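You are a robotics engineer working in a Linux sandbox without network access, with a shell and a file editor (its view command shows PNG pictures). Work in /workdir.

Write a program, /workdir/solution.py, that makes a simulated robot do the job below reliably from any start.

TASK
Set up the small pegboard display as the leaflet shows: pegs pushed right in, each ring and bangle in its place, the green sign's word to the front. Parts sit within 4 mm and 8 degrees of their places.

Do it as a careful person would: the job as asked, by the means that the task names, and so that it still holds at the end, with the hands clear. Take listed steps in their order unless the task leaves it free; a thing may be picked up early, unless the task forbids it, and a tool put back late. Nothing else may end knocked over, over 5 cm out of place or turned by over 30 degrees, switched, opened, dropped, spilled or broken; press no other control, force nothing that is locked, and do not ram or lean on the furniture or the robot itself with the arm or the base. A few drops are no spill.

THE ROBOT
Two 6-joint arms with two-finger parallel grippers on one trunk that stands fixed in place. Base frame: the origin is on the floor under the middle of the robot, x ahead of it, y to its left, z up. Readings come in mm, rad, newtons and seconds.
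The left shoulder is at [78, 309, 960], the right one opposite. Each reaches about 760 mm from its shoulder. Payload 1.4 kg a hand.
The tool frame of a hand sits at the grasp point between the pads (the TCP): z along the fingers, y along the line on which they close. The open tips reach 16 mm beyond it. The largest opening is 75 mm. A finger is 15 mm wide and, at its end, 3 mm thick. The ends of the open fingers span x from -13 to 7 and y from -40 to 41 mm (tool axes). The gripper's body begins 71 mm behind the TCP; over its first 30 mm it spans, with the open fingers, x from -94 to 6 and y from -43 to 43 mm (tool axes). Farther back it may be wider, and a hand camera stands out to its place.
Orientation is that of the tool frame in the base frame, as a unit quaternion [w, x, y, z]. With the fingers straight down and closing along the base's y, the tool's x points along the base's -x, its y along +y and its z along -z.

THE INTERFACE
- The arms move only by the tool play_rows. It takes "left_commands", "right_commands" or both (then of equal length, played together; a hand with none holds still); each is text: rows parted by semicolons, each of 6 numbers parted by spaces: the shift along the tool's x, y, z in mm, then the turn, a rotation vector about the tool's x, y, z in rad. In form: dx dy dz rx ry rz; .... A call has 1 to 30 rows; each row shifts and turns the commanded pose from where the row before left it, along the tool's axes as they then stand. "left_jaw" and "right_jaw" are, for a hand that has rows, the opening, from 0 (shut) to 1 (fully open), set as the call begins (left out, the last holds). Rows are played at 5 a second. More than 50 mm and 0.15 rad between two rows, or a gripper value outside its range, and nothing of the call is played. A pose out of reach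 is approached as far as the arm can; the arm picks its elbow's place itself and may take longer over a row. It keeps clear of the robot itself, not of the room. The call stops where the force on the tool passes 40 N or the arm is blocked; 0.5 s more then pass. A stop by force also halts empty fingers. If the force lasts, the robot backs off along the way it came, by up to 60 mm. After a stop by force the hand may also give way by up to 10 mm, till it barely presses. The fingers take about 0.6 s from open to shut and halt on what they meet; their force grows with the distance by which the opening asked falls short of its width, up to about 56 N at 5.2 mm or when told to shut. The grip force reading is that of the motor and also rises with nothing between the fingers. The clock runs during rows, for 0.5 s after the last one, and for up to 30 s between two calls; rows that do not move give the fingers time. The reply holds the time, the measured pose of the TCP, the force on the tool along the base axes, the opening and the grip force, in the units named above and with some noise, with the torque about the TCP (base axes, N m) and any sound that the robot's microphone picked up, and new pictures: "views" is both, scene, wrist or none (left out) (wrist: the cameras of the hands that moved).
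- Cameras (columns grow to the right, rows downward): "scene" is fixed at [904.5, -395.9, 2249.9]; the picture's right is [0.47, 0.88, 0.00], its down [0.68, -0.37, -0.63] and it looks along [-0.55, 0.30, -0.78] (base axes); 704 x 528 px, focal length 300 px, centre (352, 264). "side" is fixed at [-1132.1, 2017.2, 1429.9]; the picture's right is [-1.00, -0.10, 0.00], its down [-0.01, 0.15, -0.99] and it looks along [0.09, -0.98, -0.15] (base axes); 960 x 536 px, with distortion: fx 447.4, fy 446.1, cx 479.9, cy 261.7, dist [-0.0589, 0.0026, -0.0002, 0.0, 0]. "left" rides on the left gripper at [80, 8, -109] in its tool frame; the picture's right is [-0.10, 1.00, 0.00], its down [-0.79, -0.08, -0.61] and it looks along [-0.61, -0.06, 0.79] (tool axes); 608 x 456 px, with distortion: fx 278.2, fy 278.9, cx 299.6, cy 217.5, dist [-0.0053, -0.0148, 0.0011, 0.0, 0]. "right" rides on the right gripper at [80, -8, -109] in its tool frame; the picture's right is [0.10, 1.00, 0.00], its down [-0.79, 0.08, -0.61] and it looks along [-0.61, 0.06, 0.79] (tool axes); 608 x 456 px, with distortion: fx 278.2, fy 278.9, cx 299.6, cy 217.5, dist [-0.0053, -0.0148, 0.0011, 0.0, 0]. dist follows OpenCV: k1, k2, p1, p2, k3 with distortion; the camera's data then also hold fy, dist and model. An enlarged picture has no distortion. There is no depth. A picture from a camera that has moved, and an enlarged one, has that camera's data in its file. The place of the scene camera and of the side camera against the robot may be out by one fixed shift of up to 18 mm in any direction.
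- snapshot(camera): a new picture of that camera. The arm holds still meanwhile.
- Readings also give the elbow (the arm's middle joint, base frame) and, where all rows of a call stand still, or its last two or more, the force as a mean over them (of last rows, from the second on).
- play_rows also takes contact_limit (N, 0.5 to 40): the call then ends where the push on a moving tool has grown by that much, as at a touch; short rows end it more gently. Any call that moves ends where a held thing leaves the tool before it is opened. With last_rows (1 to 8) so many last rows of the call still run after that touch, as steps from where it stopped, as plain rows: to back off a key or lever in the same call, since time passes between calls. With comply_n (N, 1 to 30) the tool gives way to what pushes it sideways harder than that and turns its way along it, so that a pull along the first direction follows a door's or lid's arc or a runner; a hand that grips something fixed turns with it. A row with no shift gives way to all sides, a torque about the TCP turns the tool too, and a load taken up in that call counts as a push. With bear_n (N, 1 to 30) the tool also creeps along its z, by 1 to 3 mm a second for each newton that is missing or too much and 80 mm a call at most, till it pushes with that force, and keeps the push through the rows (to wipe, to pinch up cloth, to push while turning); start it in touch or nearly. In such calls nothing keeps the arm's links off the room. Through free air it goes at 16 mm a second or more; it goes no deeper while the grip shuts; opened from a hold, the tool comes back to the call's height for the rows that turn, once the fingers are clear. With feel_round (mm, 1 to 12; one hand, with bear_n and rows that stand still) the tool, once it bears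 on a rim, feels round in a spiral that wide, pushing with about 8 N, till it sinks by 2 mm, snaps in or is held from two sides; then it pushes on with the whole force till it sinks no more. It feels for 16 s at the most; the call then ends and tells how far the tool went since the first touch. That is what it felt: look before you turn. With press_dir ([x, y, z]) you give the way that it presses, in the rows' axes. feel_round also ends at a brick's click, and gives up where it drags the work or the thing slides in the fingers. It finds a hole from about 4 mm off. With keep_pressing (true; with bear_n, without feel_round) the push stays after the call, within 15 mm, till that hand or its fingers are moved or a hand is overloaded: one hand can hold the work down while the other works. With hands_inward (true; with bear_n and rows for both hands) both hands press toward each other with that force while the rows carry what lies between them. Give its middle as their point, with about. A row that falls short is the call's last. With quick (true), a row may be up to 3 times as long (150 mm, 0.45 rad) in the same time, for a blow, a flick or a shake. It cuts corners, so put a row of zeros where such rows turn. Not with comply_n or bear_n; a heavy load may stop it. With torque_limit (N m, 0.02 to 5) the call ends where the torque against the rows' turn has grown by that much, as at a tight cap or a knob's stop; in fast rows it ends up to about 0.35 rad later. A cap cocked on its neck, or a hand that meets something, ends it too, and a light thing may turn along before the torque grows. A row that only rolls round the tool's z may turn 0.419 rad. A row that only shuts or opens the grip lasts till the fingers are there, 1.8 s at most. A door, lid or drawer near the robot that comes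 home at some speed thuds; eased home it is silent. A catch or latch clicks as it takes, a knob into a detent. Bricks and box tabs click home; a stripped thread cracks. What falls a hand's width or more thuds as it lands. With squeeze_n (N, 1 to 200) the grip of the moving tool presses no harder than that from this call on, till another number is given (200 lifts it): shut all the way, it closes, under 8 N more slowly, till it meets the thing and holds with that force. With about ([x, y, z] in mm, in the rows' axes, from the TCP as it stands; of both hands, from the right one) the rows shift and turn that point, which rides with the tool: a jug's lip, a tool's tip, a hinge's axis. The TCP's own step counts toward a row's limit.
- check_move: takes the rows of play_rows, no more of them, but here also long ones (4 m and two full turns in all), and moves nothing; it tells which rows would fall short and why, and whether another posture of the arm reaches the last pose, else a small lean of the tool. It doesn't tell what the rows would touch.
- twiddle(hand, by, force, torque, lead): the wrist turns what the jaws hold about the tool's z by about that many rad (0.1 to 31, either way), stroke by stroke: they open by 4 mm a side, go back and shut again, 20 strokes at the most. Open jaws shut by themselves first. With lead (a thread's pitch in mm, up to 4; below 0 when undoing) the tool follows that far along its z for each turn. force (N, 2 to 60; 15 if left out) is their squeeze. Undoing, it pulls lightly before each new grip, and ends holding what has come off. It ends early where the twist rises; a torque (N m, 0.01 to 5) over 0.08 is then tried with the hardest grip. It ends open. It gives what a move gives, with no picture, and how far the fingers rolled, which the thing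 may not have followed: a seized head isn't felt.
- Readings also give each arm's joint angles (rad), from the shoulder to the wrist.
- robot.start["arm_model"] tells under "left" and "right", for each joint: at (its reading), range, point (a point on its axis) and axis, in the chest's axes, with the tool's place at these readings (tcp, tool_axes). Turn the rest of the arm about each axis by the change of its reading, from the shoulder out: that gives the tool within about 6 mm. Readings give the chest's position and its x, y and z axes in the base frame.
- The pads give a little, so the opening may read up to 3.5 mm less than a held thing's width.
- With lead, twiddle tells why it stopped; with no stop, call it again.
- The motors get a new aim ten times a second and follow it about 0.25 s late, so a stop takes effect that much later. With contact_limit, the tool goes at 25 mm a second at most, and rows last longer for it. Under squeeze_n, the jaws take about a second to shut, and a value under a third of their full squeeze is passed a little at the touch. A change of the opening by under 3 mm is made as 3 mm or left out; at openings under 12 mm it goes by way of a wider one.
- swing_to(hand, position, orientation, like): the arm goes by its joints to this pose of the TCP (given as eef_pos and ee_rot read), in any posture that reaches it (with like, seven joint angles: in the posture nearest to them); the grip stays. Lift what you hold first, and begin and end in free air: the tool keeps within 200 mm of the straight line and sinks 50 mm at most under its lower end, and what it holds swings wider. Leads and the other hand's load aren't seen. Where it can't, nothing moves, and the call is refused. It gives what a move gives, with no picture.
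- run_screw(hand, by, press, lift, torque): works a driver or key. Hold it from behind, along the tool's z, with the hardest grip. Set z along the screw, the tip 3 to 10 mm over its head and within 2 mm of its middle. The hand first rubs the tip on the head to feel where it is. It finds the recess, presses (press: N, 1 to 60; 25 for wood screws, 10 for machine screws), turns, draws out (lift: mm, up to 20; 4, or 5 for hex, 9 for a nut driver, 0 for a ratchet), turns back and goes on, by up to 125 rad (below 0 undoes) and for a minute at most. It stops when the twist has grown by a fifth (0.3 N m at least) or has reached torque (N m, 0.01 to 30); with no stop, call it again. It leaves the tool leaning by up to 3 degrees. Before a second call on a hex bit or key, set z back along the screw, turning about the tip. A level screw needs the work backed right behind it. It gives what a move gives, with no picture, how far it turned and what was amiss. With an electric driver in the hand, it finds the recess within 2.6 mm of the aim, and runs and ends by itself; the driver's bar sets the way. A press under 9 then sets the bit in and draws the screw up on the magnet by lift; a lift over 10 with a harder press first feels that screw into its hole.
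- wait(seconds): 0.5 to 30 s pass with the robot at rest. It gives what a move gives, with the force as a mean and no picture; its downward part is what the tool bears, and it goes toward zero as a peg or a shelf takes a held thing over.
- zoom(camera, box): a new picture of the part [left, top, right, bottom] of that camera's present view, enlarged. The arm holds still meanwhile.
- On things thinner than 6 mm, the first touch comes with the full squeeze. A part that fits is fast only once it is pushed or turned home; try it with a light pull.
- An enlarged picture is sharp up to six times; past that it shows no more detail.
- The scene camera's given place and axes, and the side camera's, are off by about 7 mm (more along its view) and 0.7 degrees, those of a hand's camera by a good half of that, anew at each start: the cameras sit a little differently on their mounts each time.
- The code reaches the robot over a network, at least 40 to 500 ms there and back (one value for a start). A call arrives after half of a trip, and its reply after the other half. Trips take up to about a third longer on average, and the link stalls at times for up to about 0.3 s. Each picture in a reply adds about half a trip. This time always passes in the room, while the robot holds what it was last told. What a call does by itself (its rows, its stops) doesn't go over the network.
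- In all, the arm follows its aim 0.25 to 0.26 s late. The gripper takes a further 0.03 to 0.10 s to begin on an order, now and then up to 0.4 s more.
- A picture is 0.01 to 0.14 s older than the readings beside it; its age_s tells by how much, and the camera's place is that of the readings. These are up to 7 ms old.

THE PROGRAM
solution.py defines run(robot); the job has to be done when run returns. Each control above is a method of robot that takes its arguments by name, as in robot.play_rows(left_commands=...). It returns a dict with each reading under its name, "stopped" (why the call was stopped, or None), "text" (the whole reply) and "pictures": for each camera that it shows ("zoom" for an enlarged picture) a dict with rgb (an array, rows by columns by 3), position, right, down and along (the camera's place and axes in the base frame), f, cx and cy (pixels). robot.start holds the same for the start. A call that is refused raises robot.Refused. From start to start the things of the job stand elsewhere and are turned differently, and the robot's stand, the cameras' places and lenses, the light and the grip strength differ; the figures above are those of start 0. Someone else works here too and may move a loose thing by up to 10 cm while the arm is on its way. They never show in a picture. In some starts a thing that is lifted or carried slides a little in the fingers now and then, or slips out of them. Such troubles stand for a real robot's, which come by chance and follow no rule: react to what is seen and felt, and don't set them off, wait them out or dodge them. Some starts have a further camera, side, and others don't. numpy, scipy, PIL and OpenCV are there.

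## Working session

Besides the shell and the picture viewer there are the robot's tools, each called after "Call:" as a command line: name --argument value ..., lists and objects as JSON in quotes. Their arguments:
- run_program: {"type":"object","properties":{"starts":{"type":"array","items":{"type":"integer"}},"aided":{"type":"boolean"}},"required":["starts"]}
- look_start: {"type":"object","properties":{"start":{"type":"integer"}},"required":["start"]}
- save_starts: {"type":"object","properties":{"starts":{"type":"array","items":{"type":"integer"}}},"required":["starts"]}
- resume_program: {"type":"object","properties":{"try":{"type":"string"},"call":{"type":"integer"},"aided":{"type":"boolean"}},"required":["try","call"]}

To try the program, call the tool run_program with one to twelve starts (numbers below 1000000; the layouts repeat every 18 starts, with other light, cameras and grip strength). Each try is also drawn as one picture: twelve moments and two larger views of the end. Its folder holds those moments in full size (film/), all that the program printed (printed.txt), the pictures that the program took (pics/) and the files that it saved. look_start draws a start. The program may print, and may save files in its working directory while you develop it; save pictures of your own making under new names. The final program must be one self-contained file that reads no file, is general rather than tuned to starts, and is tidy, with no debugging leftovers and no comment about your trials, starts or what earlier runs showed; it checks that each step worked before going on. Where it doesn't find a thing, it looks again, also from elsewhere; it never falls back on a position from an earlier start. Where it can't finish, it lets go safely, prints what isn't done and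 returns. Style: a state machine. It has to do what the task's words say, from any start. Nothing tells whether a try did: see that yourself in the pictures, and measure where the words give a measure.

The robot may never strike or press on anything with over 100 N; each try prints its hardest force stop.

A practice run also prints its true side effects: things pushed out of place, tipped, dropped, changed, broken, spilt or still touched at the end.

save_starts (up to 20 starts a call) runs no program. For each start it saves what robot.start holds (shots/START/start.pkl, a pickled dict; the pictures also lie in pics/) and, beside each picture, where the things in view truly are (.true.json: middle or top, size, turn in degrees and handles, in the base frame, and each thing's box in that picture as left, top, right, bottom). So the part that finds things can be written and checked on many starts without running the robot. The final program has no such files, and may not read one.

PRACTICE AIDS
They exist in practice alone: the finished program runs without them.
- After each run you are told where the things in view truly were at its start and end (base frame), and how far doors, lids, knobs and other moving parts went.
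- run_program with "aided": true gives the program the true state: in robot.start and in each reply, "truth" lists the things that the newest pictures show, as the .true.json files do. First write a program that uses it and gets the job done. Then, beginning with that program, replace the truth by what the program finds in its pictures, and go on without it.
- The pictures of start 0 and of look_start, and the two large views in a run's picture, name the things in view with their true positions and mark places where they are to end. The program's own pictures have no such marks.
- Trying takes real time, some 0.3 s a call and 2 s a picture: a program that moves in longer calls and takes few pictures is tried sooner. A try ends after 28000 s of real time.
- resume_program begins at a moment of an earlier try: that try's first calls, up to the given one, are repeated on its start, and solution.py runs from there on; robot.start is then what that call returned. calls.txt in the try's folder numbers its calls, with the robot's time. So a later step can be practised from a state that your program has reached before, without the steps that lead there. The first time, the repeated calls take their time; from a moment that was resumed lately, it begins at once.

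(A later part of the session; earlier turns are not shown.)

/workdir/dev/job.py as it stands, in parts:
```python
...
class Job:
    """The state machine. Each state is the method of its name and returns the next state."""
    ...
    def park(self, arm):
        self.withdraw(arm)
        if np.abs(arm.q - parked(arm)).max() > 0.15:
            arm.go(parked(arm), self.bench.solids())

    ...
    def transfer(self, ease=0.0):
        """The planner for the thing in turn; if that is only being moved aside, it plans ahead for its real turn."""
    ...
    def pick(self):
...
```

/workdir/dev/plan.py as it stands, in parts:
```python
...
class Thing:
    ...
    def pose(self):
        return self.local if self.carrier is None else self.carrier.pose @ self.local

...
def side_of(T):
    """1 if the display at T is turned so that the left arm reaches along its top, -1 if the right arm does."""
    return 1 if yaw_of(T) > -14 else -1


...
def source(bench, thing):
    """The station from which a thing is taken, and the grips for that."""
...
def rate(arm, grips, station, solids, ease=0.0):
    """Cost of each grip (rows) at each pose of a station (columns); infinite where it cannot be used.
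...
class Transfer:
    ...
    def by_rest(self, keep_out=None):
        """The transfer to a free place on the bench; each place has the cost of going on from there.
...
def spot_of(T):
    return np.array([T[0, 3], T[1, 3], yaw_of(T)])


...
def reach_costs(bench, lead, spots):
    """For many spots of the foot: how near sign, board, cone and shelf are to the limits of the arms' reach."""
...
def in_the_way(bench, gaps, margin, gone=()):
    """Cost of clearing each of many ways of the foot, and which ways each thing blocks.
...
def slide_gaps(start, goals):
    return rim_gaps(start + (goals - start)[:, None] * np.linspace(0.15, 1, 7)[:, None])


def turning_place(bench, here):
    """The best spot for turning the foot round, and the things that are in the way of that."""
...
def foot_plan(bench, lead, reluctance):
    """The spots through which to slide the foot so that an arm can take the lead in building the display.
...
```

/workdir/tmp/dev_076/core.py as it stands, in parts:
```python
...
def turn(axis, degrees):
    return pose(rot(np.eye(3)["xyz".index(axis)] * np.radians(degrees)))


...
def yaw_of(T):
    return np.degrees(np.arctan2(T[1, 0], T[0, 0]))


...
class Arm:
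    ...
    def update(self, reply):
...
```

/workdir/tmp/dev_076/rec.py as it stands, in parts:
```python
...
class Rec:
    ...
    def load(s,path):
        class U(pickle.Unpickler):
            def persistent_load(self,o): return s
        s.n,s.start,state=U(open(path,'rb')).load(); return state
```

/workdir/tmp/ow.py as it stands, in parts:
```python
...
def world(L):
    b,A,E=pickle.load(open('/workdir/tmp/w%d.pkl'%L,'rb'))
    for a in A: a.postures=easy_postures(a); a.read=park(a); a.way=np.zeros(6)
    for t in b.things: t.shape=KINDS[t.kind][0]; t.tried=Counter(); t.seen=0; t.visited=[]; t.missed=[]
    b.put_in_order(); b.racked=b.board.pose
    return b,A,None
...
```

```bash
cd /workdir; cat dev/dry.py 2>/dev/null || cat tmp/dry.py; cat tmp/dryA.txt tmp/dryB.txt | cut -c1-330; ls tmp/dev_076; diff <(cat tmp/dev_076/plan.py) dev/plan.py
```

```text
"dry run: ideal fake robot, perfect perception"
from ow import *
import job,act,core,traceback
from job import *
def send(s,commands,**o):
    COUNT[0]+=1
    commands=np.clip(commands,LOW+.004,HIGH-.004)
    s.rows(commands); q=commands[-1]; before=s.read
    r=q-s.bias-s.effort(q)/STIFFNESS; d=r-s.read; s.read=s.read+np.sign(d)*np.maximum(np.abs(d)-BAND,0)
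    s.way=np.clip(s.way+(s.read-before)/.003,-1,1)
    if 'jaw' in o: s.gap=o['jaw']
    return True
COUNT=[0,0]
Arm.send=send
class Pic:
    def corrected(s,by): return s
def pic(arm,points=None): COUNT[1]+=1; return Pic()
for m in(job,act): m.picture=pic; m.sight=m.track=lambda *a,**k:True
def holds(arm,grip): arm.gap=grip.width; return True
job.holds=act.holds=holds
job.seat_peg=lambda bench,arm,peg,place: move(arm,place()@shift(z=-3)@inv(peg.local))
_un=job.unload
def unl(a): J.last=a.q[2]; _un(a)
job.unload=unl
class J(Job):
    def sink_board(s,*a): pass
    def search(s): return s.resume()
    def __init__(s,L):
        b,A,_=world(L%18); arms=iter(A); job.Arm=lambda r,n:next(arms); Job.__init__(s,None); job.Arm=Arm
        s.L=L; s.bench=b; s.steps=leaflet(b); s.log=[]; s.rnd=np.random.default_rng(L)
        for a in A: a.base=shift(*s.rnd.normal(0,4,3)*(L>17))@a.base
        for a in s.arms: a.read=a.to_read(parked(a)); a.command=forward(a.stand,a.read)
    def enter(s,state):
        t=time.time()
        try: n=getattr(s,state.name.lower())()
        except Trouble as e:
            s.log.append('TROUBLE %s %s: %s @%s'%(state.name,s.step and s.step.thing.kind,e,[f.name for f in traceback.extract_tb(e.__traceback__)][1:])); pickle.dump((s.__dict__,state),open('dry%d.pkl'%s.L,'wb'))
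            if s.step is None: return None
            th=s.step.thing
            s.trouble=e
            if s.troubles[s.step]<3: return State.RECOVER
            if s.aside is not None or state in(State.PREPARE,State.SLIDE): return None
            for a in s.arms: unload(a); s.exits[a]=[]; a.read=a.to_read(parked(a)); a.command=forward(a.stand,a.read)
            th.put(s.step.place,s.step.host); s.step.done=True; return State.CHOOSE
        th=s.step.thing if s.step else None; r=s.rnd.uniform(-1,1,6)
        if state in(State.PICK,State.HAND_OVER) and th.holder:
            k={'bangle':(3,1,3,4,4,2),'peg':(1,.3,1,2,4,0)}.get(th.family,(1.5,.3,1.5,1,2,1))*r
            th.local=pose(rot(np.radians(k[3:])),k[:3])@th.local
        if state is State.PLACE and th.kind=='board' and s.goal.final: s.bench.foot.put(s.bench.foot.pose@shift(-8+5*r[0],(6+5*r[1])*side_of(s.bench.foot.pose))@turn("z",(1.2+1.5*r[2])*side_of(s.bench.foot.pose)))
        if state is State.SLIDE: s.bench.foot.put(s.bench.foot.pose@shift(3*r[0],3*r[1])@turn('z',r[2]))
        if state is State.PLACE and s.goal.final and th.kind in('ring','cone','sign','board'): s.log.append('q%.1f'%s.last)
        if state is State.PICK and th.holder: s.log.append('| %s%s:%s%d'%('~' if s.aside is not None else '',th.kind,th.holder.name[0],(GRIPS[th.family]+RIGHTING.get(th.family,[])).index(th.grip)))
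        if state is State.HAND_OVER: s.log.append('>')
        if state is State.SLIDE: s.log.append('slide%s'%spot_of(s.bench.foot.pose).round().tolist())
        if state is State.PLACE and not s.goal.final: s.log.append('rest%s'%th.pose[:2,3].round().astype(int).tolist())
        if time.time()-t>15: s.log.append('(%s %.0fs)'%(state.name,time.time()-t))
        if len(s.log)>150: return None
        return n
for L in map(int,sys.argv[1:]):
    t0=time.time(); COUNT[:]=0,0; j=J(L)
    try: j.run(State.PREPARE)
    except Exception: traceback.print_exc()
    import re
    print('L%d'%L,re.sub(r'\| peg:\w+ > ','',' '.join(j.log)).replace('TROUBLE','\n   TROUBLE').replace(', ',',').replace('.0','').replace('| ','').replace(' rest',''),COUNT,'%.0fs %dMB'%(time.time()-t0,__import__('resource').getrusage(0).ru_maxrss/1000),flush=True)
L10 ~orange:r2[384,72] ~teal:r9[664,-334] ~pink:r8[538,-68] ~pink:l3[622,380] 
   TROUBLE PICK purple: no hand can take the purple @['pick'] 
   TROUBLE PICK purple: no hand can take the purple @['pick'] 
   TROUBLE PICK purple: no hand can take the purple @['pick'] 
   TROUBLE PICK purple: no hand can take the purple @['pick'] [69, 24] 18s 163MB
L0 ~shelf:l2[398,254] ~sign:l3[678,366] slide[531,95,32] board:l2 q1.5 shelf:l5 > cone:r6[454,2] cone:l3 q1.6 cone:r8[356,212] cone:l0 q1.4 ring:r8[356,198] ring:l0 q1.4 ring:r8[356,198] ring:l0 q1.2 orange:r6 teal:r0 pink:r0 purple:r9 sign:l3 q1.2 [611, 259] 98s 187MB
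L1 slide[506,76,28] board:l2 q1.5 shelf:r11 > cone:r7[300,240] cone:l1 q1.7 cone:r7[300,240] cone:l0 q1.4 ring:r8[244,226] ring:l0 q1.4 ring:r8[244,226] ring:l0 q1.4 orange:l3 teal:r0 pink:l3 purple:l4 sign:l3 q1.3 [566, 247] 104s 224MB
L2 board:l3 q1.2 shelf:r6 > cone:l2 q1.5 cone:r6[258,142] cone:l1 q1.4 ring:r0 q1.2 ring:r7[272,128] ring:l0 q1.1 orange:l3 teal:r0 pink:r0 purple:r5[328,-110] purple:l3 sign:l4 q1 [539, 238] 85s 224MB
L28 ~orange:r2[384,72] ~teal:r9[664,-334] ~pink:r8[538,-68] ~pink:l3[622,380] 
   TROUBLE PICK purple: no hand can take the purple @['pick'] 
   TROUBLE PICK purple: no hand can take the purple @['pick'] 
   TROUBLE PICK purple: no hand can take the purple @['pick'] 
   TROUBLE PICK purple: no hand can take the purple @['pick'] [69, 24] 18s 161MB
L12 ~sign:l2[622,478] ~cone:r6[370,156] ~cone:r6[496,-166] slide[571,104,135] slide[532,103,32] board:l2 q1.4 shelf:l10 > cone:l2 q1.6 cone:r7[342,212] cone:l1 q1.5 ring:r8[328,156] ring:l0 q1.5 ring:r9[314,156] ring:l0 q1.3 orange:r2 teal:r0 pink:l3 purple:r9 sign:l3 q1.3 [628, 262] 109s 225MB
L8 ~cone:l10[230,128] ~cone:r7[622,-194] slide[533,74,27] board:l2 q1.4 shelf:l6 > cone:l2 q1.5 cone:r6[244,184] cone:l1 q1.4 ring:r7[244,170] ring:l0 q1.4 ring:r8[244,170] ring:l0 q1.2 orange:r6 teal:r6 pink:l3 purple:l4 sign:l22 q1 [589, 253] 120s 227MB
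L9 slide[487,-45,9] board:l3 q1.2 shelf:r7 > cone:r7[328,212] cone:l2 q1.5 cone:r2 q1.8 ring:r0 q1.5 ring:r7[300,128] ring:l0 q1.1 orange:r5 teal:r0 pink:r0 purple:r2[370,-208] purple:l4 sign:l4 q1.1 [549, 241] 88s 227MB
__pycache__
act.py
cal.py
core.py
dbg.py
find.py
job.py
plan.py
rec.py
see.py
tmplook.py
tmpsurvey.py
tmpx.py
33c33
<         self.grip, self.seen = None, 0
---
>         self.grip, self.seen, self.failures = None, 0, 0
184a185,190
> def shoving(heading, pitch, roll):
>     """The tool pose, in a cone's frame, with the tips of the shut fingers in front of its base and just over the shelf."""
>     tips = apply(hand(0, pitch, roll), [(x, y, 16) for x in (-7, 6) for y in (-3, 3)])
>     return turn("z", heading) @ shift(-19 - tips[:, 0].max(), -tips[:, 1].mean(), -17.8 - tips[:, 2].min()) @ hand(0, pitch, roll)
> 
> 
212c218
<     "cone": [Grip(pinch((0, 0, -14.5), 0, p, 4.5), 40, 28, abs(abs(p) - 36) / 100) for p in (-42, -39, -36, -30, -20, 15, 30, 44)]
---
>     "cone": [Grip(pinch((0, 0, -14.5), 0, p, 4.5), 40, 28, abs(abs(p) - 36) / 100) for p in (-41, -39, -36, -30, -20, 15, 30, 44)]
215c221
<     "ring": [Grip(pinch((0, 0, 0), 0, p, 3.2), 33, 22.7, (p + 40) / 50) for p in (-40, -38, -35, -31)]
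---
>     "ring": [Grip(pinch((0, 0, 0), 0, p, 3.2), 33, 22.7, (p + 38) / 50) for p in (-38, -36, -33, -30)]
221a228,229
> SHOVING = [Grip(shoving(h, p, r), 0, 0, abs(h) / 30 + abs(p - 50) / 30 + 1.5 * (r == 0))
>            for h in (0, -15, 15, -30, 30) for p in (38, 50, 62, 74) for r in (0, -90, 90)]
240c248
<     A thing that is put in aslant also passes through a tilt."""
---
>     A thing that is put in aslant also passes through a tilt. Fine work needs some bend (rad) of the elbow."""
242,243c250,251
<     def __init__(self, poses, way, hovers=ABOVE, costs=0.0, tilt=None):
<         self.poses, self.way, self.hovers = np.reshape(poses, (-1, 4, 4)), np.array(way, float), hovers
---
>     def __init__(self, poses, way, hovers=ABOVE, costs=0.0, tilt=None, bend=0.0):
>         self.poses, self.way, self.hovers, self.bend = np.reshape(poses, (-1, 4, 4)), np.array(way, float), hovers, bend
296c304
<         return Station(poses, [25 * up, 26 * up + 32 * front + 22 * inward], BACK)
---
>         return Station(poses, [25 * up, 26 * up + 32 * front + 22 * inward], BACK, bend=0.85)
307c315
<     return Station(poses, [a * front + b * up for a, b in way], BACK, costs)
---
>     return Station(poses, [a * front + b * up for a, b in way], BACK, costs, bend=0.85)
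341c349
<     good = (room > 0.02) & (np.abs(q - q[0]).max((0, 2)) < 0.75)
---
>     good = (room > 0.02) & (np.abs(q - q[0]).max((0, 2)) < 0.75) & (q[0, :, 2] > station.bend - 0.25 * ease ** 2)
```

```bash
cd /workdir; cat dev/act.py
```

```text
from plan import *
#BEGIN


# ---------------------------------------------------------------- looking

# How freely a mounted thing may shift (mm) along and turn (degrees) about the display's axes.
PLAY = {"board": (3, 3, 1, 0.3, 1.5, 1), "peg": (4, 0.3, 0.3, 0.1, 1.2, 0.8), "shelf": (3, 0.7, 0.7, 0.5, 2, 1),
        "cone": (2, 2, 0.7, 2, 2, 0.1), "ring": (0.7, 0.7, 2.5, 4, 4, 0.1), "bangle": (4, 1, 0.7, 0.1, 3, 5),
        "sign": (0.7, 4, 1.5, 1.5, 2, 0.5)}
# The same for things that are held, in the tool's axes.
HELD_PLAY = {"peg": (1.2, 0.6, 1.2, 2.5, 5, 0.1), "bangle": (2, 0.8, 2, 4, 2.5, 1.5), "cone": (1.2, 0.6, 1.2, 0.6, 0.8, 0.6)}


class Lost(Trouble):
    """A thing is not where it was thought to be."""

    def __init__(self, thing, text="the %s is not where it was"):
        super().__init__(text % thing.kind)
        self.thing = thing


def around(thing, margin):
    return apply(thing.pose, CORNERS * (thing.shape.half + margin))


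def picture(arm, points=None):
    """A picture from the hand at rest, enlarged round some points if they are given."""
    arm.rest(2)
    if points is not None:
        wide = View(arm, arm.robot.start["pictures"][arm.name])
        pixels = np.clip(wide.project(points), 0, wide.size)
        half = np.clip(np.max(np.ptp(pixels, axis=0) / wide.size), 1 / 6, 1) * wide.size / 2
        middle = np.clip((pixels.min(0) + pixels.max(0)) / 2, half, wide.size - half)
        if half[0] < 0.42 * wide.size[0]:
            box = [int(v) for v in np.r_[middle - half, middle + half]]
            return View(arm, arm.robot.zoom(camera=arm.name, box=box)["pictures"]["zoom"])
    return View(arm, arm.robot.snapshot(camera=arm.name)["pictures"][arm.name])


def looseness(bench, thing, viewer, reach):
    """How freely a thing may shift (mm) and turn (degrees) along and about the axes of a frame, and that frame."""
    if thing.holder:
        play = HELD_PLAY.get(thing.family, (2, 0.8, 2, 1.5, 2.5, 1.5))
        return play if thing.holder is viewer else (2, 2, 2, 1.5, 1.5, 1.5), thing.holder.pose @ shift(z=8)
    if thing.carrier is None:
        return resting_play(thing.kind, thing.pose, reach)
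    pivot = apply(thing.pose, {"board": (0, 0, -105), "peg": (0, 0, 28)}.get(thing.family, (0, 0, 0)))
    scale = max(reach / 9, 1) ** np.array([1, 1, 0, 0, 0, 1]) if thing is bench.board else 1
    return np.multiply(PLAY[thing.family], scale), pose(bench.foot.pose[:3, :3], pivot)


def sight(bench, thing, views, reach=6.0):
    """Refits a thing where it is thought to be; tells whether the pictures bear it out, or None if it is hidden."""
    ringed = thing.kind == "cone" and len(bench.riders(thing)) > 1
    T, screens = thing.pose, bench.screens(*bench.riders(thing) if ringed else [thing], size=0)
    play, frame = looseness(bench, thing, views[0].arm, reach)

    def variants(best):
        """Other poses to start from: a held thing may have swivelled or slid between the pads, long things also fit
        fairly well when slid along, a cone may stand on the rim of its recess, and holes are found only from close by."""
        S, slips, poor = best.pose, [], best.merit < (0.55 if ringed else 0.88 if thing.kind == "shelf" else 0.7)
        if thing.holder and (thing.kind == "peg" or poor):
            slips = [turn("y", a) for a in (-16, -8, 8, 16)]
            if poor:
                slips += [turn("y", a) for a in (-32, -24, 24, 32)] + [shift(-6), shift(6), shift(z=6), shift(z=12)]
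                slips += [turn("x", a) for a in (-4, 4) if thing.kind == "peg"]
            slips = [frame @ slip @ inv(frame) @ T for slip in slips]
        if thing.kind == "peg":
            return slips + [S @ shift(z=z) for z in (-5, 5)]
        if thing.kind == "cone" and thing.carrier is bench.shelf:
            return [T @ shift(z=-22) @ turn(axis, a) @ shift(z=24) for axis in "xy" for a in (-9, 9)]
        if thing.carrier is bench.foot:
            ticks = 7 * np.arange(-(reach // 7), reach // 7 + 1)
            return [T @ shift(x, y) for x in ticks for y in ticks]
        slides = (-30, -20, -10, 10, 20, 30) if thing.carrier is None else (-6, 6) * (thing.kind == "sign")
        return slips + [S @ shift(y=y) for y in slides if thing.shape.half[1] > 60]

    # Between the fingers the glossy cone shows hardly any colour, and its outline may fade away.
    glossy = thing.kind == "cone" and thing.holder
    colour = None if ringed or glossy else thing.colour
    found = careful_fit(RINGED if ringed else thing.shape, colour, T, views, play, reach, screens, frame, variants)
    away = np.linalg.norm(found.pose[:3, 3] - T[:3, 3])
    if found.seen < 24:
        return None
    if found.merit < 0.48 + np.clip(0.03 * (away - 3), 0, 0.2):
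        return None if glossy else False
    if thing.holder is views[0].arm and thing.kind != "peg":
        # A part that is half hidden is measured worse than it was in free air.
        thing.seen = max(thing.seen, found.seen)
        if found.seen < 0.8 * thing.seen and away < 4:
            return True
    if thing.carrier is bench.foot:
        bench.foot.put(standing(spot_of(found.pose @ inv(SEAT))))
    thing.put(found.pose, thing.carrier)
    return True


def track(bench, thing, views, reach=6.0):
    """Sights a thing, and widens the search as long as the pictures speak against it."""
    shows = sight(bench, thing, views, reach)
    if shows is False and reach < (20 if thing.shape.half.max() > 100 else 12):
        return track(bench, thing, views, reach + min(reach, 8) + 2)
    return shows


def relocate(bench, thing, views, area):
    """Searches an area of the bench for a thing that has been moved or has fallen; tells whether it was found."""
    others = [t.pose[:3, 3] for t in bench.things if t is not thing and t.kind == thing.kind]
    screens, best, T = bench.screens(*bench.riders(thing)), 0.55, None
    for way in range(len(KINDS[thing.kind][2])):
        for found in find(thing.kind, views, area, len(others) + 1, screens, way=way):
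            if all(np.linalg.norm(found.pose[:3, 3] - p) > 15 for p in others):
                fits = [refine(thing.kind, found.pose, [view], screens, 3.0) for view in views]
                support = sum(f.support * f.seen for f in fits) / (sum(f.seen for f in fits) + 15)
                if support > best:
                    best, T = support, found.pose
    if T is None:
        return False
    if thing.kind == "sign":
        T = faced(T, views, screens)
    if thing.carrier is bench.foot:
        T = max(T @ thing.likes(), key=lambda S: S[:3, 0] @ thing.pose[:3, 0])
        bench.foot.put(standing(spot_of(T @ inv(SEAT))))
    thing.put(T, bench.foot if thing.carrier is bench.foot else None)
    return True


def vantage(arm, point, direction, distance, solids, screens):
    """A posture from which the hand's camera sees a point from about a direction and a distance."""
    random = np.random.default_rng(2)
    n = 4000
    back = unit(unit(np.array(direction, float)) + random.normal(0, 0.3, (n, 3)))
    away = distance * random.uniform(0.8, 1.4, n)
    across = unit(np.cross(back, random.normal(0, 1, (n, 3))))
    cameras = np.tile(np.eye(4), (n, 1, 1))
    cameras[:, :3] = np.stack([across, np.cross(-back, across), -back, point + away[:, None] * back], -1)
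    q = arm.solve(cameras @ turn("x", -20) @ inv(arm.mount))
    cost = np.sum((back - unit(np.array(direction, float))) ** 2, 1) * 8 + np.log(away / distance) ** 2 * 6 + 0.1 * np.abs(q[:, 5])
    order = np.array([k for k in np.argsort(cost) if arm.room(q[k]) > 0.08][:300], int)
    if len(order):
        order = order[(arm.clearance(q[order], solids) > 24) & (arm.apart(q[order]) > 40)]
    for k in order:
        if not hidden(cameras[k, :3, 3], point[None], screens)[0]:
            return q[k]
    return None


# ---------------------------------------------------------------- handling

FRICTION = 0.42
WEIGHTS = {"foot": 7.5, "board": 5.7, "shelf": 0.65, "sign": 0.9, "bangle": 0.2}


def holds(arm, grip):
    return grip.width - 4.5 < arm.gap < grip.width + 3


def attach(bench, thing, T, arm, grip):
    """Notes that an arm has taken a thing which lay at T; the pads have centred it."""
    local = inv(arm.pose) @ T
    local[1, 3] -= apply(local, grip.pose[:3, 3])[1]
    thing.put(arm.pose @ local, arm)
    thing.grip, thing.seen, thing.failures = grip, 0, 0
    thing.tried[arm, grip] += 1
    bear(bench, thing)


def bear(bench, thing):
    """Has the arm allow for the bulk and the weight of what it holds."""
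    arm = thing.holder
    arm.load = np.vstack([rider.balls(inv(arm.pose) @ rider.pose) for rider in bench.riders(thing)])
    arm.forces = {"weight": (thing.local[:3, 3], WEIGHTS.get(thing.family, 0.1) * UP)}


def unload(arm):
    arm.load, arm.forces = np.zeros((0, 4)), {}


def move(arm, goal, step=15.0, **options):
    """Moves straight to a pose; a stop on the way is a trouble."""
    if not arm.line(goal, step, **options) or arm.short_of(goal):
        raise Trouble("the %s arm was held up" % arm.name)


def yield_to(arm, goal, step=4.0):
    """Aims at a pose without leading the joints, so that what the hand touches can guide it."""
    if not arm.send(arm.spaced([arm.aim(arm.to_read(arm.solve(goal)))], step)):
        raise Trouble("the %s arm was stopped" % arm.name)


def close_in(arm, goal, back, tolerance=1.2):
    """Brings the fingers exactly to a pose, from a direction; if they land on something, they back off and aim anew."""
    for again, limit in ((False, 3.5), (True, 6.0)):
        if again:
            move(arm, moved(arm.pose, 9 * back), 10.0)
            arm.settle(moved(goal, 11 * back), (0, 0, 10), 1.5, 25.0)
        move(arm, moved(goal, 3 * back), 10.0)
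        if arm.settle(goal, (0, 0, 10), tolerance, 25.0) < limit:
            return
    raise Trouble("the fingers of the %s hand do not get to their place" % arm.name)


def tilted(thing, place, vertex, shift_by, about_x, about_y):
    """The tool pose with the held thing near its place, tilted about one of its vertices."""
    return place @ pose(p=np.add(vertex, shift_by)) @ turn("x", about_x) @ turn("y", about_y) @ pose(p=-vertex) @ inv(thing.local)


def seat_board(arm, board, place):
    """Puts one corner of the tilted board into the slot, against its corner, and then rights the board."""
    vertex = np.array([-9, 130 * arm.sign, -117.5])
    tip, weight = apply(board.local, vertex), arm.forces["weight"]

    def at(x, y, depth, about_x, about_y):
        return tilted(board, place, vertex, (x, y * arm.sign, 28 - depth), -about_x * arm.sign, -about_y)

    move(arm, at(4, -5, -8, 3, 10))
    arm.settle(at(4, -5, -8, 3, 10), tip, 1.5, 100)
    move(arm, at(4, -5, 8, 3, 10), 3.0, learn=0)
    arm.forces["press"] = (tip, place[:3, :3] @ [-1.5, 1.5 * arm.sign, -1.5])
    for step in ((8, 3, 10), (9, 3, 7), (11, 3, 4), (13, 3, 2), (14, 3, 0), (15, 2, 0), (17, 1, 0), (22, 0, 0), (30, 0, 0)):
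        yield_to(arm, at(0, 0, *step))
    arm.forces = {"weight": weight}
    yield_to(arm, at(0, 0, 40, 0, 0))
    arm.forces = {"press": (np.zeros(3), -12 * UP)}
    arm.rest()


def rock_down(arm, board, place):
    """Holds a board that binds right over its slot and rocks it, so that it goes down."""
    home, arm.forces = place @ inv(board.local), {"press": (np.zeros(3), -2 * UP)}
    arm.rest()
    wiggle(arm, np.zeros(3), moved(home, (arm.pose - home)[2, 3] * UP), moved(home, -2 * UP), place[:3, :2].T, 4.0)
    arm.rest(2)


def seat_sign(arm, sign, place):
    """Lays the front lip of the tilted sign against the board's face and then rights the sign."""
    side = np.sign(inv(sign.local)[1, 3] - 100 * inv(sign.local)[1, 2] + 1e-6)
    vertex = np.array([-9.8, 70 * side, -22.3])
    tip = apply(sign.local, vertex)

    def at(x, depth, about_x, about_y):
        return tilted(sign, place, vertex, (x, 0, 14 - depth), -about_x * side, -about_y)

    move(arm, at(-5, -4, 2, 13))
    arm.settle(at(-5, -4, 2, 13), tip, 0.8, 70)
    for step in ((-5, 5.5, 2, 13), (3.5, 6, 2, 13), (3.5, 6.5, 2, 7), (3, 7.5, 2, 2), (3, 8, 2, 0), (2, 9, 1, 0),
                 (1.5, 11, 0, 0), (0.8, 13, 0, 0)):
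        move(arm, at(*step), 3.0, learn=0)


def give(bench, peg):
    """How far the board may lean back at the height of a peg before it stands firm."""
    return 2.0 + 0.03 * (peg.pose[2, 3] - bench.foot.pose[2, 3])


def sunk(peg, view, place):
    """How deep a peg is in its hole, told by how much of its thin end shows against the board."""
    near, z = unit(apply(inv(peg.pose), view.eye) * [1, 1, 0]), np.arange(23.5, 38.6, 0.5)
    lines = [apply(peg.pose, 4.9 * near + z[:, None] * UP), apply(peg.pose, 7 * near + (z[:, None] - 22) * UP),
             apply(place, circle(21.5 * UP, *np.eye(3)[:2], 15.0, len(z))[0])]
    end, body, board = tint(view.sample(view.blurred(0.5), np.array(lines))) * [0.3, 1, 1]
    showing = np.linalg.norm(end - np.median(board, 0), axis=1) - np.linalg.norm(end - np.median(body, 0), axis=1)
    return 38.8 - z[np.cumsum(np.r_[0, showing[:-1]]).argmax()]


def wiggle(arm, point, start, end, across, sway, phase=0.0, rows=28):
    """Goes from one pose to another while the wrist sways a point of the tool to all sides in the plane of two axes."""
    n = np.arange(1, rows + 1)
    heading, size = phase + np.pi * n / rows, sway * np.sin(np.pi * n / 3.5)
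    path = arm.solve(np.array([moved(end, max(0, 1 - 1.4 * k / rows) * (start - end)[:3, 3]) for k in n]))
    levers = across @ jacobian(arm.base, arm.q, apply(arm.pose, point))[:3, 3:5]
    path[:, 3:5] += np.c_[np.cos(heading), np.sin(heading)] * size[:, None] @ np.linalg.pinv(levers, 0.15).T
    commands = arm.lead(path)[0][1::2]
    if not arm.send(np.vstack([arm.spaced(commands[:1], 30.0), commands[1:]])):
        raise Trouble("the %s arm was stopped" % arm.name)


def seat_peg(bench, arm, peg, place):
    """Rubs the peg's tip lightly on the hole and works it in; after a miss it backs off and aims anew.

    place() gives the peg's present place. Positions are those of the tip, from the mouth of the hole."""
    def at(position):
        return place() @ pose(p=position - 17.3 * UP) @ inv(peg.local)

    def tip():
        return apply(peg.local, (0, 0, 38.8))

    def look():
        view = picture(arm, apply(peg.pose, CORNERS * [60, 60, 42] + [0, 0, 10]))
        if not holds(arm, peg.grip):
            raise Lost(peg)
        if not track(bench, bench.board, [view]):
            raise Lost(bench.board)
        sight(bench, peg, [view], 4.0)
        return view, apply(inv(place()) @ arm.pose, tip()) - 21.5 * UP

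    # One camera tells the distance along its line of sight least well; a touch shows where the face seems to be.
    face, drift = -0.9, np.zeros(3)
    for attempt in range(7):
        move(arm, at(-5 * UP), 6.0, learn=0)
        ray = 21.5 * UP - apply(inv(place()), look()[0].eye)
        mouth = face * ray / ray[2]
        arm.settle(at(mouth - 1.5 * UP), tip(), 0.7, 20.0, tries=7)
        start, reached, stalls = mouth - drift, 0.0, 0
        arm.forces["press"] = (tip(), 1.0 * place()[:3, 2])
        while stalls < (3 if reached else 1):
            end = start + UP * (min(6.5, 17.5 - reached) if reached else give(bench, peg) / 2)
            wiggle(arm, tip(), at(start), at(end), place()[:3, :2].T, 3.3 + 0.3 * attempt + stalls, 0.9 * (attempt + stalls))
            view, start = look()
            depth = sunk(peg, view, place())
            if min(depth, start[2] + 1.5) > 12:
                return
            entered = depth > 2.9 or (min(depth, start[2]) > 1.1 and np.hypot(*start[:2]) < 1.6)
            stalls, reached = (0, depth) if entered and depth > reached + 1 else (stalls + 1, reached)
        del arm.forces["press"]
        move(arm, moved(arm.pose, -(reached + 4) * place()[:3, 2]), 3.0, learn=0)
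        if not reached:
            face = (face + np.clip(start[2], -2.5, 1.5)) / 2
            drift = np.clip(0.5 * drift + 0.3 * (start - mouth), -2, 2) * [1, 1, 0]
    raise Trouble("a peg does not find its hole")


def press_peg(bench, arm, peg, place, extra):
    """Pushes a peg right in with the tips of the shut fingers, which sway so that it does not bind."""
    axis, R, tip = place[:3, 2], arm.pose[:3, :3], np.array([5.0, 0, 16])
    home = pose(R, apply(place, (0, 0, -39)) - 1.5 * UP - R @ tip)
    clear = moved(home, (min((inv(place) @ peg.pose)[2, 3], 0) - 3.5) * axis)
    move(arm, moved(clear, -7 * axis))
    arm.grip(0, rows=4)
    arm.settle(clear, tip, 1.0, 10.0)
    wiggle(arm, tip, clear, moved(home, (0.75 * give(bench, peg) + extra) * axis), place[:3, :2].T, 1.5, rows=21)


def shove(arm, start, by):
    """Pushes slowly with the tips of the shut fingers from a pose on, and draws them back."""
    close_in(arm, start, -start[:3, 2], 0.8)
    for goal in (moved(start, by), moved(start, UP)):
        move(arm, goal, 1.5, learn=0)


def lower(arm, thing, place, heights=(4.0, 0.0), push=0.0):
    """Brings the held thing down to its place, centring it at each of some heights, and pushes it on (N)."""
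    goal, middle = place @ inv(thing.local), thing.local[:3, 3]
    move(arm, moved(goal, (heights[0] + 2) * UP), 6.0)
    for height in heights:
        limit, tries = (2.5 + 0.1 * height, 10) if height > 0 else (4.0, 3)
        if all(arm.settle(moved(goal, height * UP), middle, 0.8, 30.0, np.diag([1, 1, 0.6]), tries) > limit for _ in range(2)):
            raise Trouble("the %s does not come down to its place" % thing.kind)
    if push:
        arm.forces["press"] = (middle, -push * UP)
        arm.rest(3)


def drag(arm, foot, grip, way):
    """Slides the pinched foot along a way of spots. The arm bears part of its weight and makes up for the friction."""
    soles, ahead, aim = CORNERS[::2] * [50, 135, 17], np.zeros(3), spot_of(foot.pose)
    local = inv(arm.pose) @ foot.pose
    lift = 3.0 if abs(grip.pose[1, 3]) > 60 else 5.0
    shares = np.maximum(WEIGHTS["foot"] - lift * (1 + soles[:, 1] * grip.pose[1, 3] / 135 ** 2), 0) / 4
    for spot in list(way[4:-2:4]) + [way[-1]] * 3:
        headings = unit(apply(standing(spot), soles) - apply(foot.pose, soles))
        arm.forces = dict(enumerate(zip(apply(local, soles), FRICTION * shares[:, None] * headings)))
        arm.forces["weight"] = (np.array([0, 0, 12.0]), lift * UP)
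        path = arm.solve(standing(sweep(aim, spot + ahead)[1:]) @ inv(local))
        if arm.room(path).min() < -0.02 or not arm.follow(path, 6.0, learn=0):
            return
        aim = spot + ahead
        foot.put(standing(spot_of(arm.pose @ local)))
        lag = spot_gap(spot_of(foot.pose), spot)
        if not holds(arm, grip) or np.any(np.abs(lag) > [35, 35, 14]):
            return
        if np.all(spot == way[-1]) and np.all(np.abs(lag) < [3, 4, 1.2]):
            return
        ahead = np.clip(ahead + 0.8 * lag, [-20, -20, -10], [20, 20, 10])
```

```bash
cd /workdir/tmp; export OMP_NUM_THREADS=1 OPENBLAS_NUM_THREADS=1; cat ow.py | head -40; cat > e2.py <<'EOF'
from ow import *
import job
from job import *
d,state=pickle.load(open('dry10.pkl','rb'))
j=Job.__new__(Job); j.__dict__.update(d)
b=j.bench; th=j.step.thing
print(th.kind, th.pose[:3,3].round(), 'foot',spot_of(b.foot.pose).round(), 'corners',[c.round() for c in j.corners])
for t in b.things[8:]: print(t.kind,t.pose[:3,3].round())
for ease in (0,.5,1):
    plan=j.transfer(ease)
    st,grips=source(b,th)
    print(ease,[rate(a,grips,st,plan.solids,ease).min() for a in j.arms])
    r=plan.by_rest(j.aside)
    print(' rests',len(r.goal.poses),np.isfinite(r.goal.costs).sum(), r.pick()[0])
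EOF
python e2.py
```

```text
"offline world"
from tr import *
from plan import *
def world(L):
    b,A,E=pickle.load(open('/workdir/tmp/w%d.pkl'%L,'rb'))
    for a in A: a.postures=easy_postures(a); a.read=park(a); a.way=np.zeros(6)
    for t in b.things: t.shape=KINDS[t.kind][0]; t.tried=Counter(); t.seen=0; t.visited=[]; t.missed=[]
    b.put_in_order(); b.racked=b.board.pose
    return b,A,None
Arm.routes=0; Arm.synchronous=TrueTraceback (most recent call last):
  File "/workdir/tmp/e2.py", line 4, in <module>
    d,state=pickle.load(open('dry10.pkl','rb'))
            ~~~~~~~~~~~^^^^^^^^^^^^^^^^^^^^^^^^
  File "/workdir/dev/act.py", line 19, in __init__
    super().__init__(text % thing.kind)
                            ^^^^^^^^^^
AttributeError: 'str' object has no attribute 'kind'. Did you mean: 'find'?
```

```bash
cd /workdir/tmp; export OMP_NUM_THREADS=1 OPENBLAS_NUM_THREADS=1; sed -i 's/^d,state=/import act\nact.Lost.__init__=lambda s,*a: None\nd,state=/' e2.py; python e2.py
```

```text
purple [ 531. -325.  748.] foot [ 660.  -49. -174.] corners [array([ 662.,  -89., -174.]), array([662., -89., -24.]), array([ 484., -179.,  -36.])]
shelf [437. 170. 748.]
cone [ 479. -136.  765.]
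cone [ 766. -239.  765.]
ring [ 545. -148.  744.]
ring [ 714. -277.  744.]
orange [384.  72. 749.]
teal [ 664. -334.  749.]
pink [622. 380. 749.]
purple [ 531. -325.  748.]
sign [634. 164. 763.]
0 [np.float64(inf), np.float64(0.5489354049613372)]
 rests 552 0 inf
0.5 [np.float64(inf), np.float64(0.5013877822680785)]
 rests 552 0 inf
1 [np.float64(inf), np.float64(0.46349787385423136)]
 rests 552 0 inf
```

```bash
cd /workdir/tmp; export OMP_NUM_THREADS=1 OPENBLAS_NUM_THREADS=1; head -12 tr.py; cat > e3.py <<'EOF'
from ow import *
import plan
b,A,_=world(10)
for a in A: a.read=park(a)
print(spot_of(b.foot.pose).round())
aw=plan.awkwardness
def spy(bench,arms,F,gone=()):
    v=aw(bench,arms,F,gone); L.append((v,spot_of(F).round().tolist())); return v
plan.awkwardness=spy
for lead in A:
    L=[]
    c=plan.foot_plan(b,lead,0.6)
    print(lead.name,c and [x.round().tolist() for x in c], sorted(L)[:5], sum(np.isfinite(v) for v,_ in L),len(L))
EOF
python e3.py; cat dryA.txt dryB.txt | cut -c1-60
```

```text
"offline: truth of a layout, merged from all sources; surveys aligned to the truth"
import sys,json,glob,os; sys.path.insert(0,'/workdir/dev')
from ld import *
from tmpx import *
SH['header sign']=(SIGN,turn('z',90))
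def truth(L):
    out=[]
    src=[json.load(open(f))['things'] for f in sorted(glob.glob('/workdir/shots/%d/pics/*.true.json'%L))]
    D=pickle.load(open('/workdir/sv/%d/survey.pkl'%L,'rb'))
    src=[D['start'].get('truth') or []]+[v.get('truth') or [] for v in D['V']]+src
    for s in src:
        for t in s:
[ 660.  -49. -174.]
left None [] 0 0
right [[662.0, -89.0, -174.0], [662.0, -89.0, -24.0], [484.0, -179.0, -36.0]] [(np.float64(16.270704326951115), [484.0, -179.0, -36.0]), (np.float64(inf), [476.0, -224.0, -28.0]), (np.float64(inf), [476.0, -194.0, -32.0]), (np.float64(inf), [492.0, -224.0, -40.0]), (np.float64(inf), [492.0, -224.0, -16.0])] 1 45
L10 ~orange:r2[384,72] ~teal:r9[664,-334] ~pink:r8[538,-68] 
   TROUBLE PICK purple: no hand can take the purple @['pick'
   TROUBLE PICK purple: no hand can take the purple @['pick'
   TROUBLE PICK purple: no hand can take the purple @['pick'
   TROUBLE PICK purple: no hand can take the purple @['pick'
L0 ~shelf:l2[398,254] ~sign:l3[678,366] slide[531,95,32] boa
L1 slide[506,76,28] board:l2 q1.5 shelf:r11 > cone:r7[300,24
L2 board:l3 q1.2 shelf:r6 > cone:l2 q1.5 cone:r6[258,142] co
L3 ~cone:r12[566,-180] slide[597,155,28] board:l3 q1.1 shelf
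L28 ~orange:r2[384,72] ~teal:r9[664,-334] ~pink:r8[538,-68] 
   TROUBLE PICK purple: no hand can take the purple @['pick'
   TROUBLE PICK purple: no hand can take the purple @['pick'
   TROUBLE PICK purple: no hand can take the purple @['pick'
   TROUBLE PICK purple: no hand can take the purple @['pick'
L12 ~sign:l2[622,478] ~cone:r6[370,156] ~cone:r6[496,-166] s
L8 ~cone:l10[230,128] ~cone:r7[622,-194] slide[533,74,27] bo
L9 slide[487,-45,9] board:l3 q1.2 shelf:r7 > cone:r7[328,212
```

```bash
cd /workdir/tmp; export OMP_NUM_THREADS=1 OPENBLAS_NUM_THREADS=1; grep -l . /dev/null; ls -d ../runs/*_136* ../runs/*_118* ../runs/*_28* ../runs/*_10 2>/dev/null; ls ../runs | tail -30 | tr '\n' ' '; grep -h "^L10" dry*.txt *.txt | cut -c1-400 | sort -u | head
```

```text
070_start125 070_start126 070_start127 070_start128 071_start129 071_start130 071_start131 071_start132 071_start133 071_start134 072_start135 072_start136 072_start137 072_start138 072_start139 072_start140 072_start141 072_start142 073_start139 074_start139 075_start139 076_start139 077_start143 077_start144 077_start145 077_start146 077_start147 077_start148 077_start149 077_start150 L10 ~orange:r2[384,72] ~teal:r9[664,-334] ~pink:r8[538,-68] ~pink:l3[622,380] 
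```

```bash
cd /workdir/tmp; export OMP_NUM_THREADS=1 OPENBLAS_NUM_THREADS=1; cat > e3.py <<'EOF'
from ow import *
import plan
b,A,_=world(10)
for a in A: a.read=park(a)
lead=A[0]
start=spot_of(b.foot.pose)
centre,gone=turning_place(b,start)
print(centre.round(),[t.kind for t in gone])
start=np.r_[centre[:2],24.0]
goals = np.array([(x, y, a * lead.sign) for x in np.arange(476, 680, 8.0) for y in start[1] + np.arange(-135, 136, 15.0)
                      for a in np.arange(-4, 45, 4.0) if side_of(turn("z", a * lead.sign)) == lead.sign])
reach = np.concatenate([reach_costs(b, lead, part) for part in np.array_split(goals, 20)])
print(np.isfinite(reach).sum())
goals, reach = goals[np.isfinite(reach)], reach[np.isfinite(reach)]
cost, blockers = in_the_way(b, slide_gaps(start, goals), 10, gone)
print(np.isfinite(cost).sum(), goals[np.argsort(reach)[:5]], np.sort(reach)[:5])
print('rack',b.rack.pose[:3,3].round() if hasattr(b.rack,'pose') else b.rack.__dict__,'cradle',b.cradle.low.round(),b.cradle.high.round())
print(b.rack.low.round(),b.rack.high.round(), b.board.pose[:3,3].round(), yaw_of(b.board.pose))
EOF
python e3.py
```

```text
[ 662.  -89. -174.] ['cone', 'cone', 'ring', 'pink']
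1361
0 [[484.    45.52  16.  ]
 [476.    45.52  16.  ]
 [476.    45.52  12.  ]
 [492.    45.52  16.  ]
 [476.    45.52   8.  ]] [1.96 2.   2.01 2.02 2.06]
rack [536. 271. 760.] cradle [376. -94. 740.] [545. 118. 756.]
[466. 217. 739.] [606. 326. 781.] [536. 271. 865.] 79.42353929399559
```

```bash
cd /workdir; grep -n "PICK\|SLIDE\|corners\|RECOVER" runs/072_start136/log.txt | cut -c1-170 | head -50; tail -5 runs/072_start136/printed.txt | cut -c1-300; ls runs/072_start136 | head -30
```

```text
5:[76] PICK orange 406s
23:[112] PICK pink 469s
41:[151] PICK purple 517s
59:[188] PICK purple 555s
75:[227] PICK ring 607s
91:[263] PICK cone 654s
107:[298] PICK ring 702s
125:[338] SLIDE board 746s
133:[360] SLIDE board 766s
141:[381] SLIDE board 784s
149:[405] SLIDE board 813s
157:[432] SLIDE board 843s
166:[457] PICK board 873s
193:[525] PICK peg 1011s
233:[593] PICK peg 1097s
270:[663] PICK peg 1182s
310:[734] PICK peg 1280s
350:[807] PICK peg 1375s
411:[919] PICK peg 1521s
452:[987] PICK shelf 1620s
480:[1043] PICK cone 1690s
497:[1087] PICK cone 1735s
521:[1129] PICK cone 1783s
545:[1177] PICK ring 1837s
562:[1217] PICK ring 1880s
568:[1231] RECOVER ring 1891s
571:[1243] PICK ring 1907s
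577:[1259] RECOVER ring 1922s
580:[1271] PICK ring 1938s
586:[1287] RECOVER ring 1953s
589:[1299] PICK ring 1970s
595:[1315] RECOVER ring 1986s
598:[1327] PICK ring 2004s
604:[1343] RECOVER ring 2020s
pick: the ring is not where it was
pick: the ring is not where it was
pick: the ring is not where it was
pick: the ring is not where it was
pick: the ring is not where it was
calls.txt
film
film.png
log.pkl
log.txt
marks
pics
printed.txt
s0080.jpg
s0083.jpg
s0092.jpg
s0095.jpg
s0098.jpg
s0102.jpg
s0112.jpg
s0116.jpg
s0119.jpg
s0127.jpg
s0130.jpg
s0133.jpg
s0137.jpg
s0151.jpg
s0155.jpg
s0158.jpg
s0166.jpg
s0169.jpg
s0172.jpg
s0176.jpg
s0188.jpg
s0193.jpg
```

```bash
cd /workdir; cat dev/dbg.py; cat tmp/full.sh tmp/res.sh
```

```text
"development only: logs, marks and resumes"
import os; os.environ["OMP_NUM_THREADS"]=os.environ["OPENBLAS_NUM_THREADS"]="1"
import sys,os,time,pickle,traceback,json,glob; sys.path.insert(0,'/workdir/tmp')
import core,see,find,plan,act,job
from job import *
from rec import Rec
cv2.setNumThreads(1)
G=type('G',(),dict(E=None,robot=None,job=None,t0=time.time(),pic=0,stop=None,fits=[]))
SAVE_SIGHTS=True
NAME={'foot':'display foot','board':'small pegboard','shelf':'ring shelf','peg':'display peg','cone':'ring cone','ring':'wide band ring','bangle':'resin bangle','sign':'header sign'}
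def _lost(s,thing,text='the %s is not where it was'): Trouble.__init__(s,text%getattr(thing,'kind','?')); s.thing=thing
Lost.__init__=_lost
def P(*a):
    with open('log.txt','a') as f: print('[%d]'%G.robot.n,*a,file=f)
def truth_of(thing,T=None):
    T=thing.pose if T is None else T
    c=[t for t in (G.robot.truth or []) if t['name']==NAME[thing.family] and 'centre' in t]
    if not c or G.E is None: return None
    p=apply(G.E,T[:3,3]); t=min(c,key=lambda t:np.linalg.norm(p-t['centre']))
    return t,p-t['centre']
def align(bench):
    src=[];dst=[]; G.E=np.eye(4)
    f=truth_of(bench.foot)
    if f is None: G.E=None; return
    G.E=pose(p=-f[1])
    for it in range(3):
        src=[];dst=[]
        for th in bench.things:
            r=truth_of(th)
            if r is not None and np.linalg.norm(r[1])<(16,6,3)[it] and th.kind!='board': src.append(th.pose[:3,3]); dst.append(r[0]['centre'])
        if len(src)<3: return
        src=np.array(src);dst=np.array(dst); a=src-src.mean(0); b=dst-dst.mean(0)
        R=turn('z',np.degrees(np.arctan2((a[:,0]*b[:,1]-a[:,1]*b[:,0]).sum(),(a[:,:2]*b[:,:2]).sum())))
        G.E=pose(p=dst.mean(0)*[1,1,0])@R@pose(p=-src.mean(0)*[1,1,0])
    P('aligned',len(src),np.abs(apply(G.E,src)-dst).max(0))
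_fit=see.careful_fit
def fit_(*a,**k):
    f=_fit(*a,**k); G.fits=G.fits[-8:]+[(f,a[:8])]; return f
act.careful_fit=fit_
_sight=act.sight
def sight_(bench,thing,views,*a,**k):
    T0=thing.pose; G.fits=[]; ok=_sight(bench,thing,views,*a,**k); f,args=min(G.fits,key=lambda x:np.abs(x[0].pose-thing.pose).sum()); r=truth_of(thing,f.pose); v=views[-1]
    fr=thing.holder.pose if thing.holder else np.eye(4)
    d=fr[:3,:3].T@(f.pose[:3,3]-T0[:3,3]); w=np.degrees(fr[:3,:3].T@log(f.pose[:3,:3]@T0[:3,:3].T))
    P('  sight',thing.kind,'held' if thing.holder else '','' if ok else 'FAILED','sup %.2f/%.2f n %d'%(f.support,f.edges,f.seen),'d',d.round(1),w.round(1),'' if r is None else 'err %s'%r[1].round(1))
    if not hasattr(v,'im'): v.im=v.rgb[...,::-1].copy(); v.no=G.robot.n
    p,px,n,b=outline(args[0],f.pose,v,args[6] if len(args)>6 else ())
    for u in px: cv2.circle(v.im,(int(u[0]*8),int(u[1]*8)),8,(0,0,255) if thing.holder else (0,255,0),-1,cv2.LINE_AA,3)
    cv2.imwrite('s%04d.jpg'%v.no,v.im)
    if SAVE_SIGHTS:
        import copy,types
        w=copy.copy(v); w.arm=types.SimpleNamespace(grey=v.arm.grey,name=v.arm.name); w.blurs={}; del w.im
        w.rgb=cv2.imencode('.png',v.rgb,[cv2.IMWRITE_PNG_COMPRESSION,1])[1]; w.open=cv2.imencode('.png',v.open)[1]
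        os.makedirs('sights',exist_ok=True)
        pickle.dump(dict(view=w,kind=thing.kind,args=args[:3]+(None,)+args[4:],pose=f.pose,held=bool(thing.holder),truth=r and r[0],E=G.E),open('sights/%d_%s.pkl'%(v.no,thing.kind),'wb'))
    return ok
act.sight=job.sight=sight_
_sunk=act.sunk
def sunk_(peg,view,place):
    r=_sunk(peg,view,place); P('  sunk %.1f'%r,apply(inv(place),apply(peg.pose,(0,0,38.8)))-[0,0,21.5],'tilt',np.degrees(inv(place)[:2,:3]@peg.pose[:3,2]).round(1)); return r
act.sunk=sunk_
_settle=Arm.settle
def settle_(s,*a,**k):
    n=G.robot.n; r=_settle(s,*a,**k); P('  settle %.2f in %d'%(r,G.robot.n-n)); return r
Arm.settle=settle_
_take=Arm.take
def take_(s,r):
    x=[l for l in r['text'].split('\n') if l.strip() and not l.startswith(('clock','left_','right_','chest','head','truth')) and 'joints allow' not in l and 'stops so far' not in l]
    if r['stopped'] or x: P('  !',s.name,r['stopped'],' '.join(x)[:300])
    return _take(s,r)
Arm.take=take_
_grip=Arm.grip
def grip_(s,gap,*a,**k):
    _grip(s,gap,*a,**k)
    if gap==0: P('  grip',s.name,s.gap)
Arm.grip=grip_
def ALL(t): return GRIPS[t.family]+RIGHTING.get(t.family,[])
def statics(j): return (j.bench.clutter+[a.postures for a in j.arms]) if j.bench else []
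def mark(j,state):
    if j.bench is None: return
    st=statics(j)
    if not os.path.exists('static.pkl'): pickle.dump((st,G.robot.start),open('static.pkl','wb'))
    class Pk(pickle.Pickler):
        def persistent_id(s,o):
            if o is G.robot: return 'robot'
            for k,x in enumerate(st):
                if o is x: return k
    for a in j.arms: a.reply=None
    os.makedirs('marks',exist_ok=True)
    f='marks/%d.pkl'%G.robot.n
    if not os.path.exists(f): Pk(open(f,'wb')).dump((j,state,G.E))
def unmark(folder,call,robot=None):
    st,start=pickle.load(open(folder+'/static.pkl','rb'))
    class U(pickle.Unpickler):
        def persistent_load(s,o): return robot if o=='robot' else st[o]
    j,state,E=U(open('%s/marks/%d.pkl'%(folder,call),'rb')).load()
    same=lambda t,g:next((h for h in ALL(t) if g is not None and np.allclose(h.pose,g.pose) and h.places==g.places),g)
    for t in j.bench.things: t.shape=KINDS[t.kind][0]; t.grip=same(t,t.grip); t.visited=getattr(t,'visited',[]); t.missed=getattr(t,'missed',[]); t.failures=getattr(t,'failures',0)
    if j.meeting and j.step and j.meeting[1]: j.meeting[1]=same(j.step.thing,j.meeting[1])
    j.visits=getattr(j,'visits',Counter()); j.untidy=getattr(j,'untidy',[])
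    for s in j.steps: s.pushes=getattr(s,'pushes',0)
    return j,state,E,start
_enter=Job.enter
def enter_(j,state):
    mark(j,state); t=time.process_time()
    if G.stop and G.stop(j,state): return None
    P(state.name,j.step.thing.kind if j.step else '','%.0fs'%(time.time()-G.t0))
    n=_enter(j,state)
    if n is State.RECOVER: P('  TROUBLE',j.trouble,[f.name for f in traceback.extract_tb(j.trouble.__traceback__)][1:]); j.trouble.__traceback__=None
    if state is State.SURVEY and j.bench: align(j.bench); P('foot',spot_of(j.bench.foot.pose))
    th=j.step.thing if j.step else None
    if state is State.INSPECT: P('  inspect',' '.join('%s %.1f/%.0f'%(s.thing.kind,*s.misfit()) for s in j.steps if s.placed))
    if state is State.PICK and th.holder: P('  by',th.holder.name,ALL(th).index(th.grip))
    if state is State.CHECK: P('  misfit %.1f mm %.1f deg'%j.step.misfit(),(inv(j.step.host.pose)@th.pose-j.step.local)[:3,3])
    if state is State.SLIDE: P('  foot',spot_of(j.bench.foot.pose),'goal',j.course[-1])
    return n
Job.enter=enter_
def begin(robot,stop=None):
    G.robot=Rec(robot); G.stop=stop; G.job=Job(G.robot)
    try: G.job.run()
    finally: G.robot.save()
def resume(robot,folder,call,stop=None,before=None):
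    G.robot=Rec(robot); G.stop=stop
    G.job,state,G.E,G.robot.start=unmark('/workdir/runs/'+folder,call,G.robot); G.robot.n=call
    if before: state=before(G.job) or state
    try: G.job.run(state)
    finally: G.robot.save()
#!/bin/bash
# usage: full.sh 'stop expression'
cat > /workdir/solution.py <<EOT
import sys; sys.path.insert(0,'/workdir/dev')
from dbg import *
def run(robot):
    begin(robot,lambda j,s: $1)
EOT
#!/bin/bash
# usage: res.sh folder call 'stop expression' ['before statement']
cat > /workdir/solution.py <<EOT
import sys; sys.path.insert(0,'/workdir/dev')
from dbg import *
def before(j):
    ${4:-pass}
def run(robot):
    resume(robot,'$1',$2,lambda j,s: $3,before)
EOT
```

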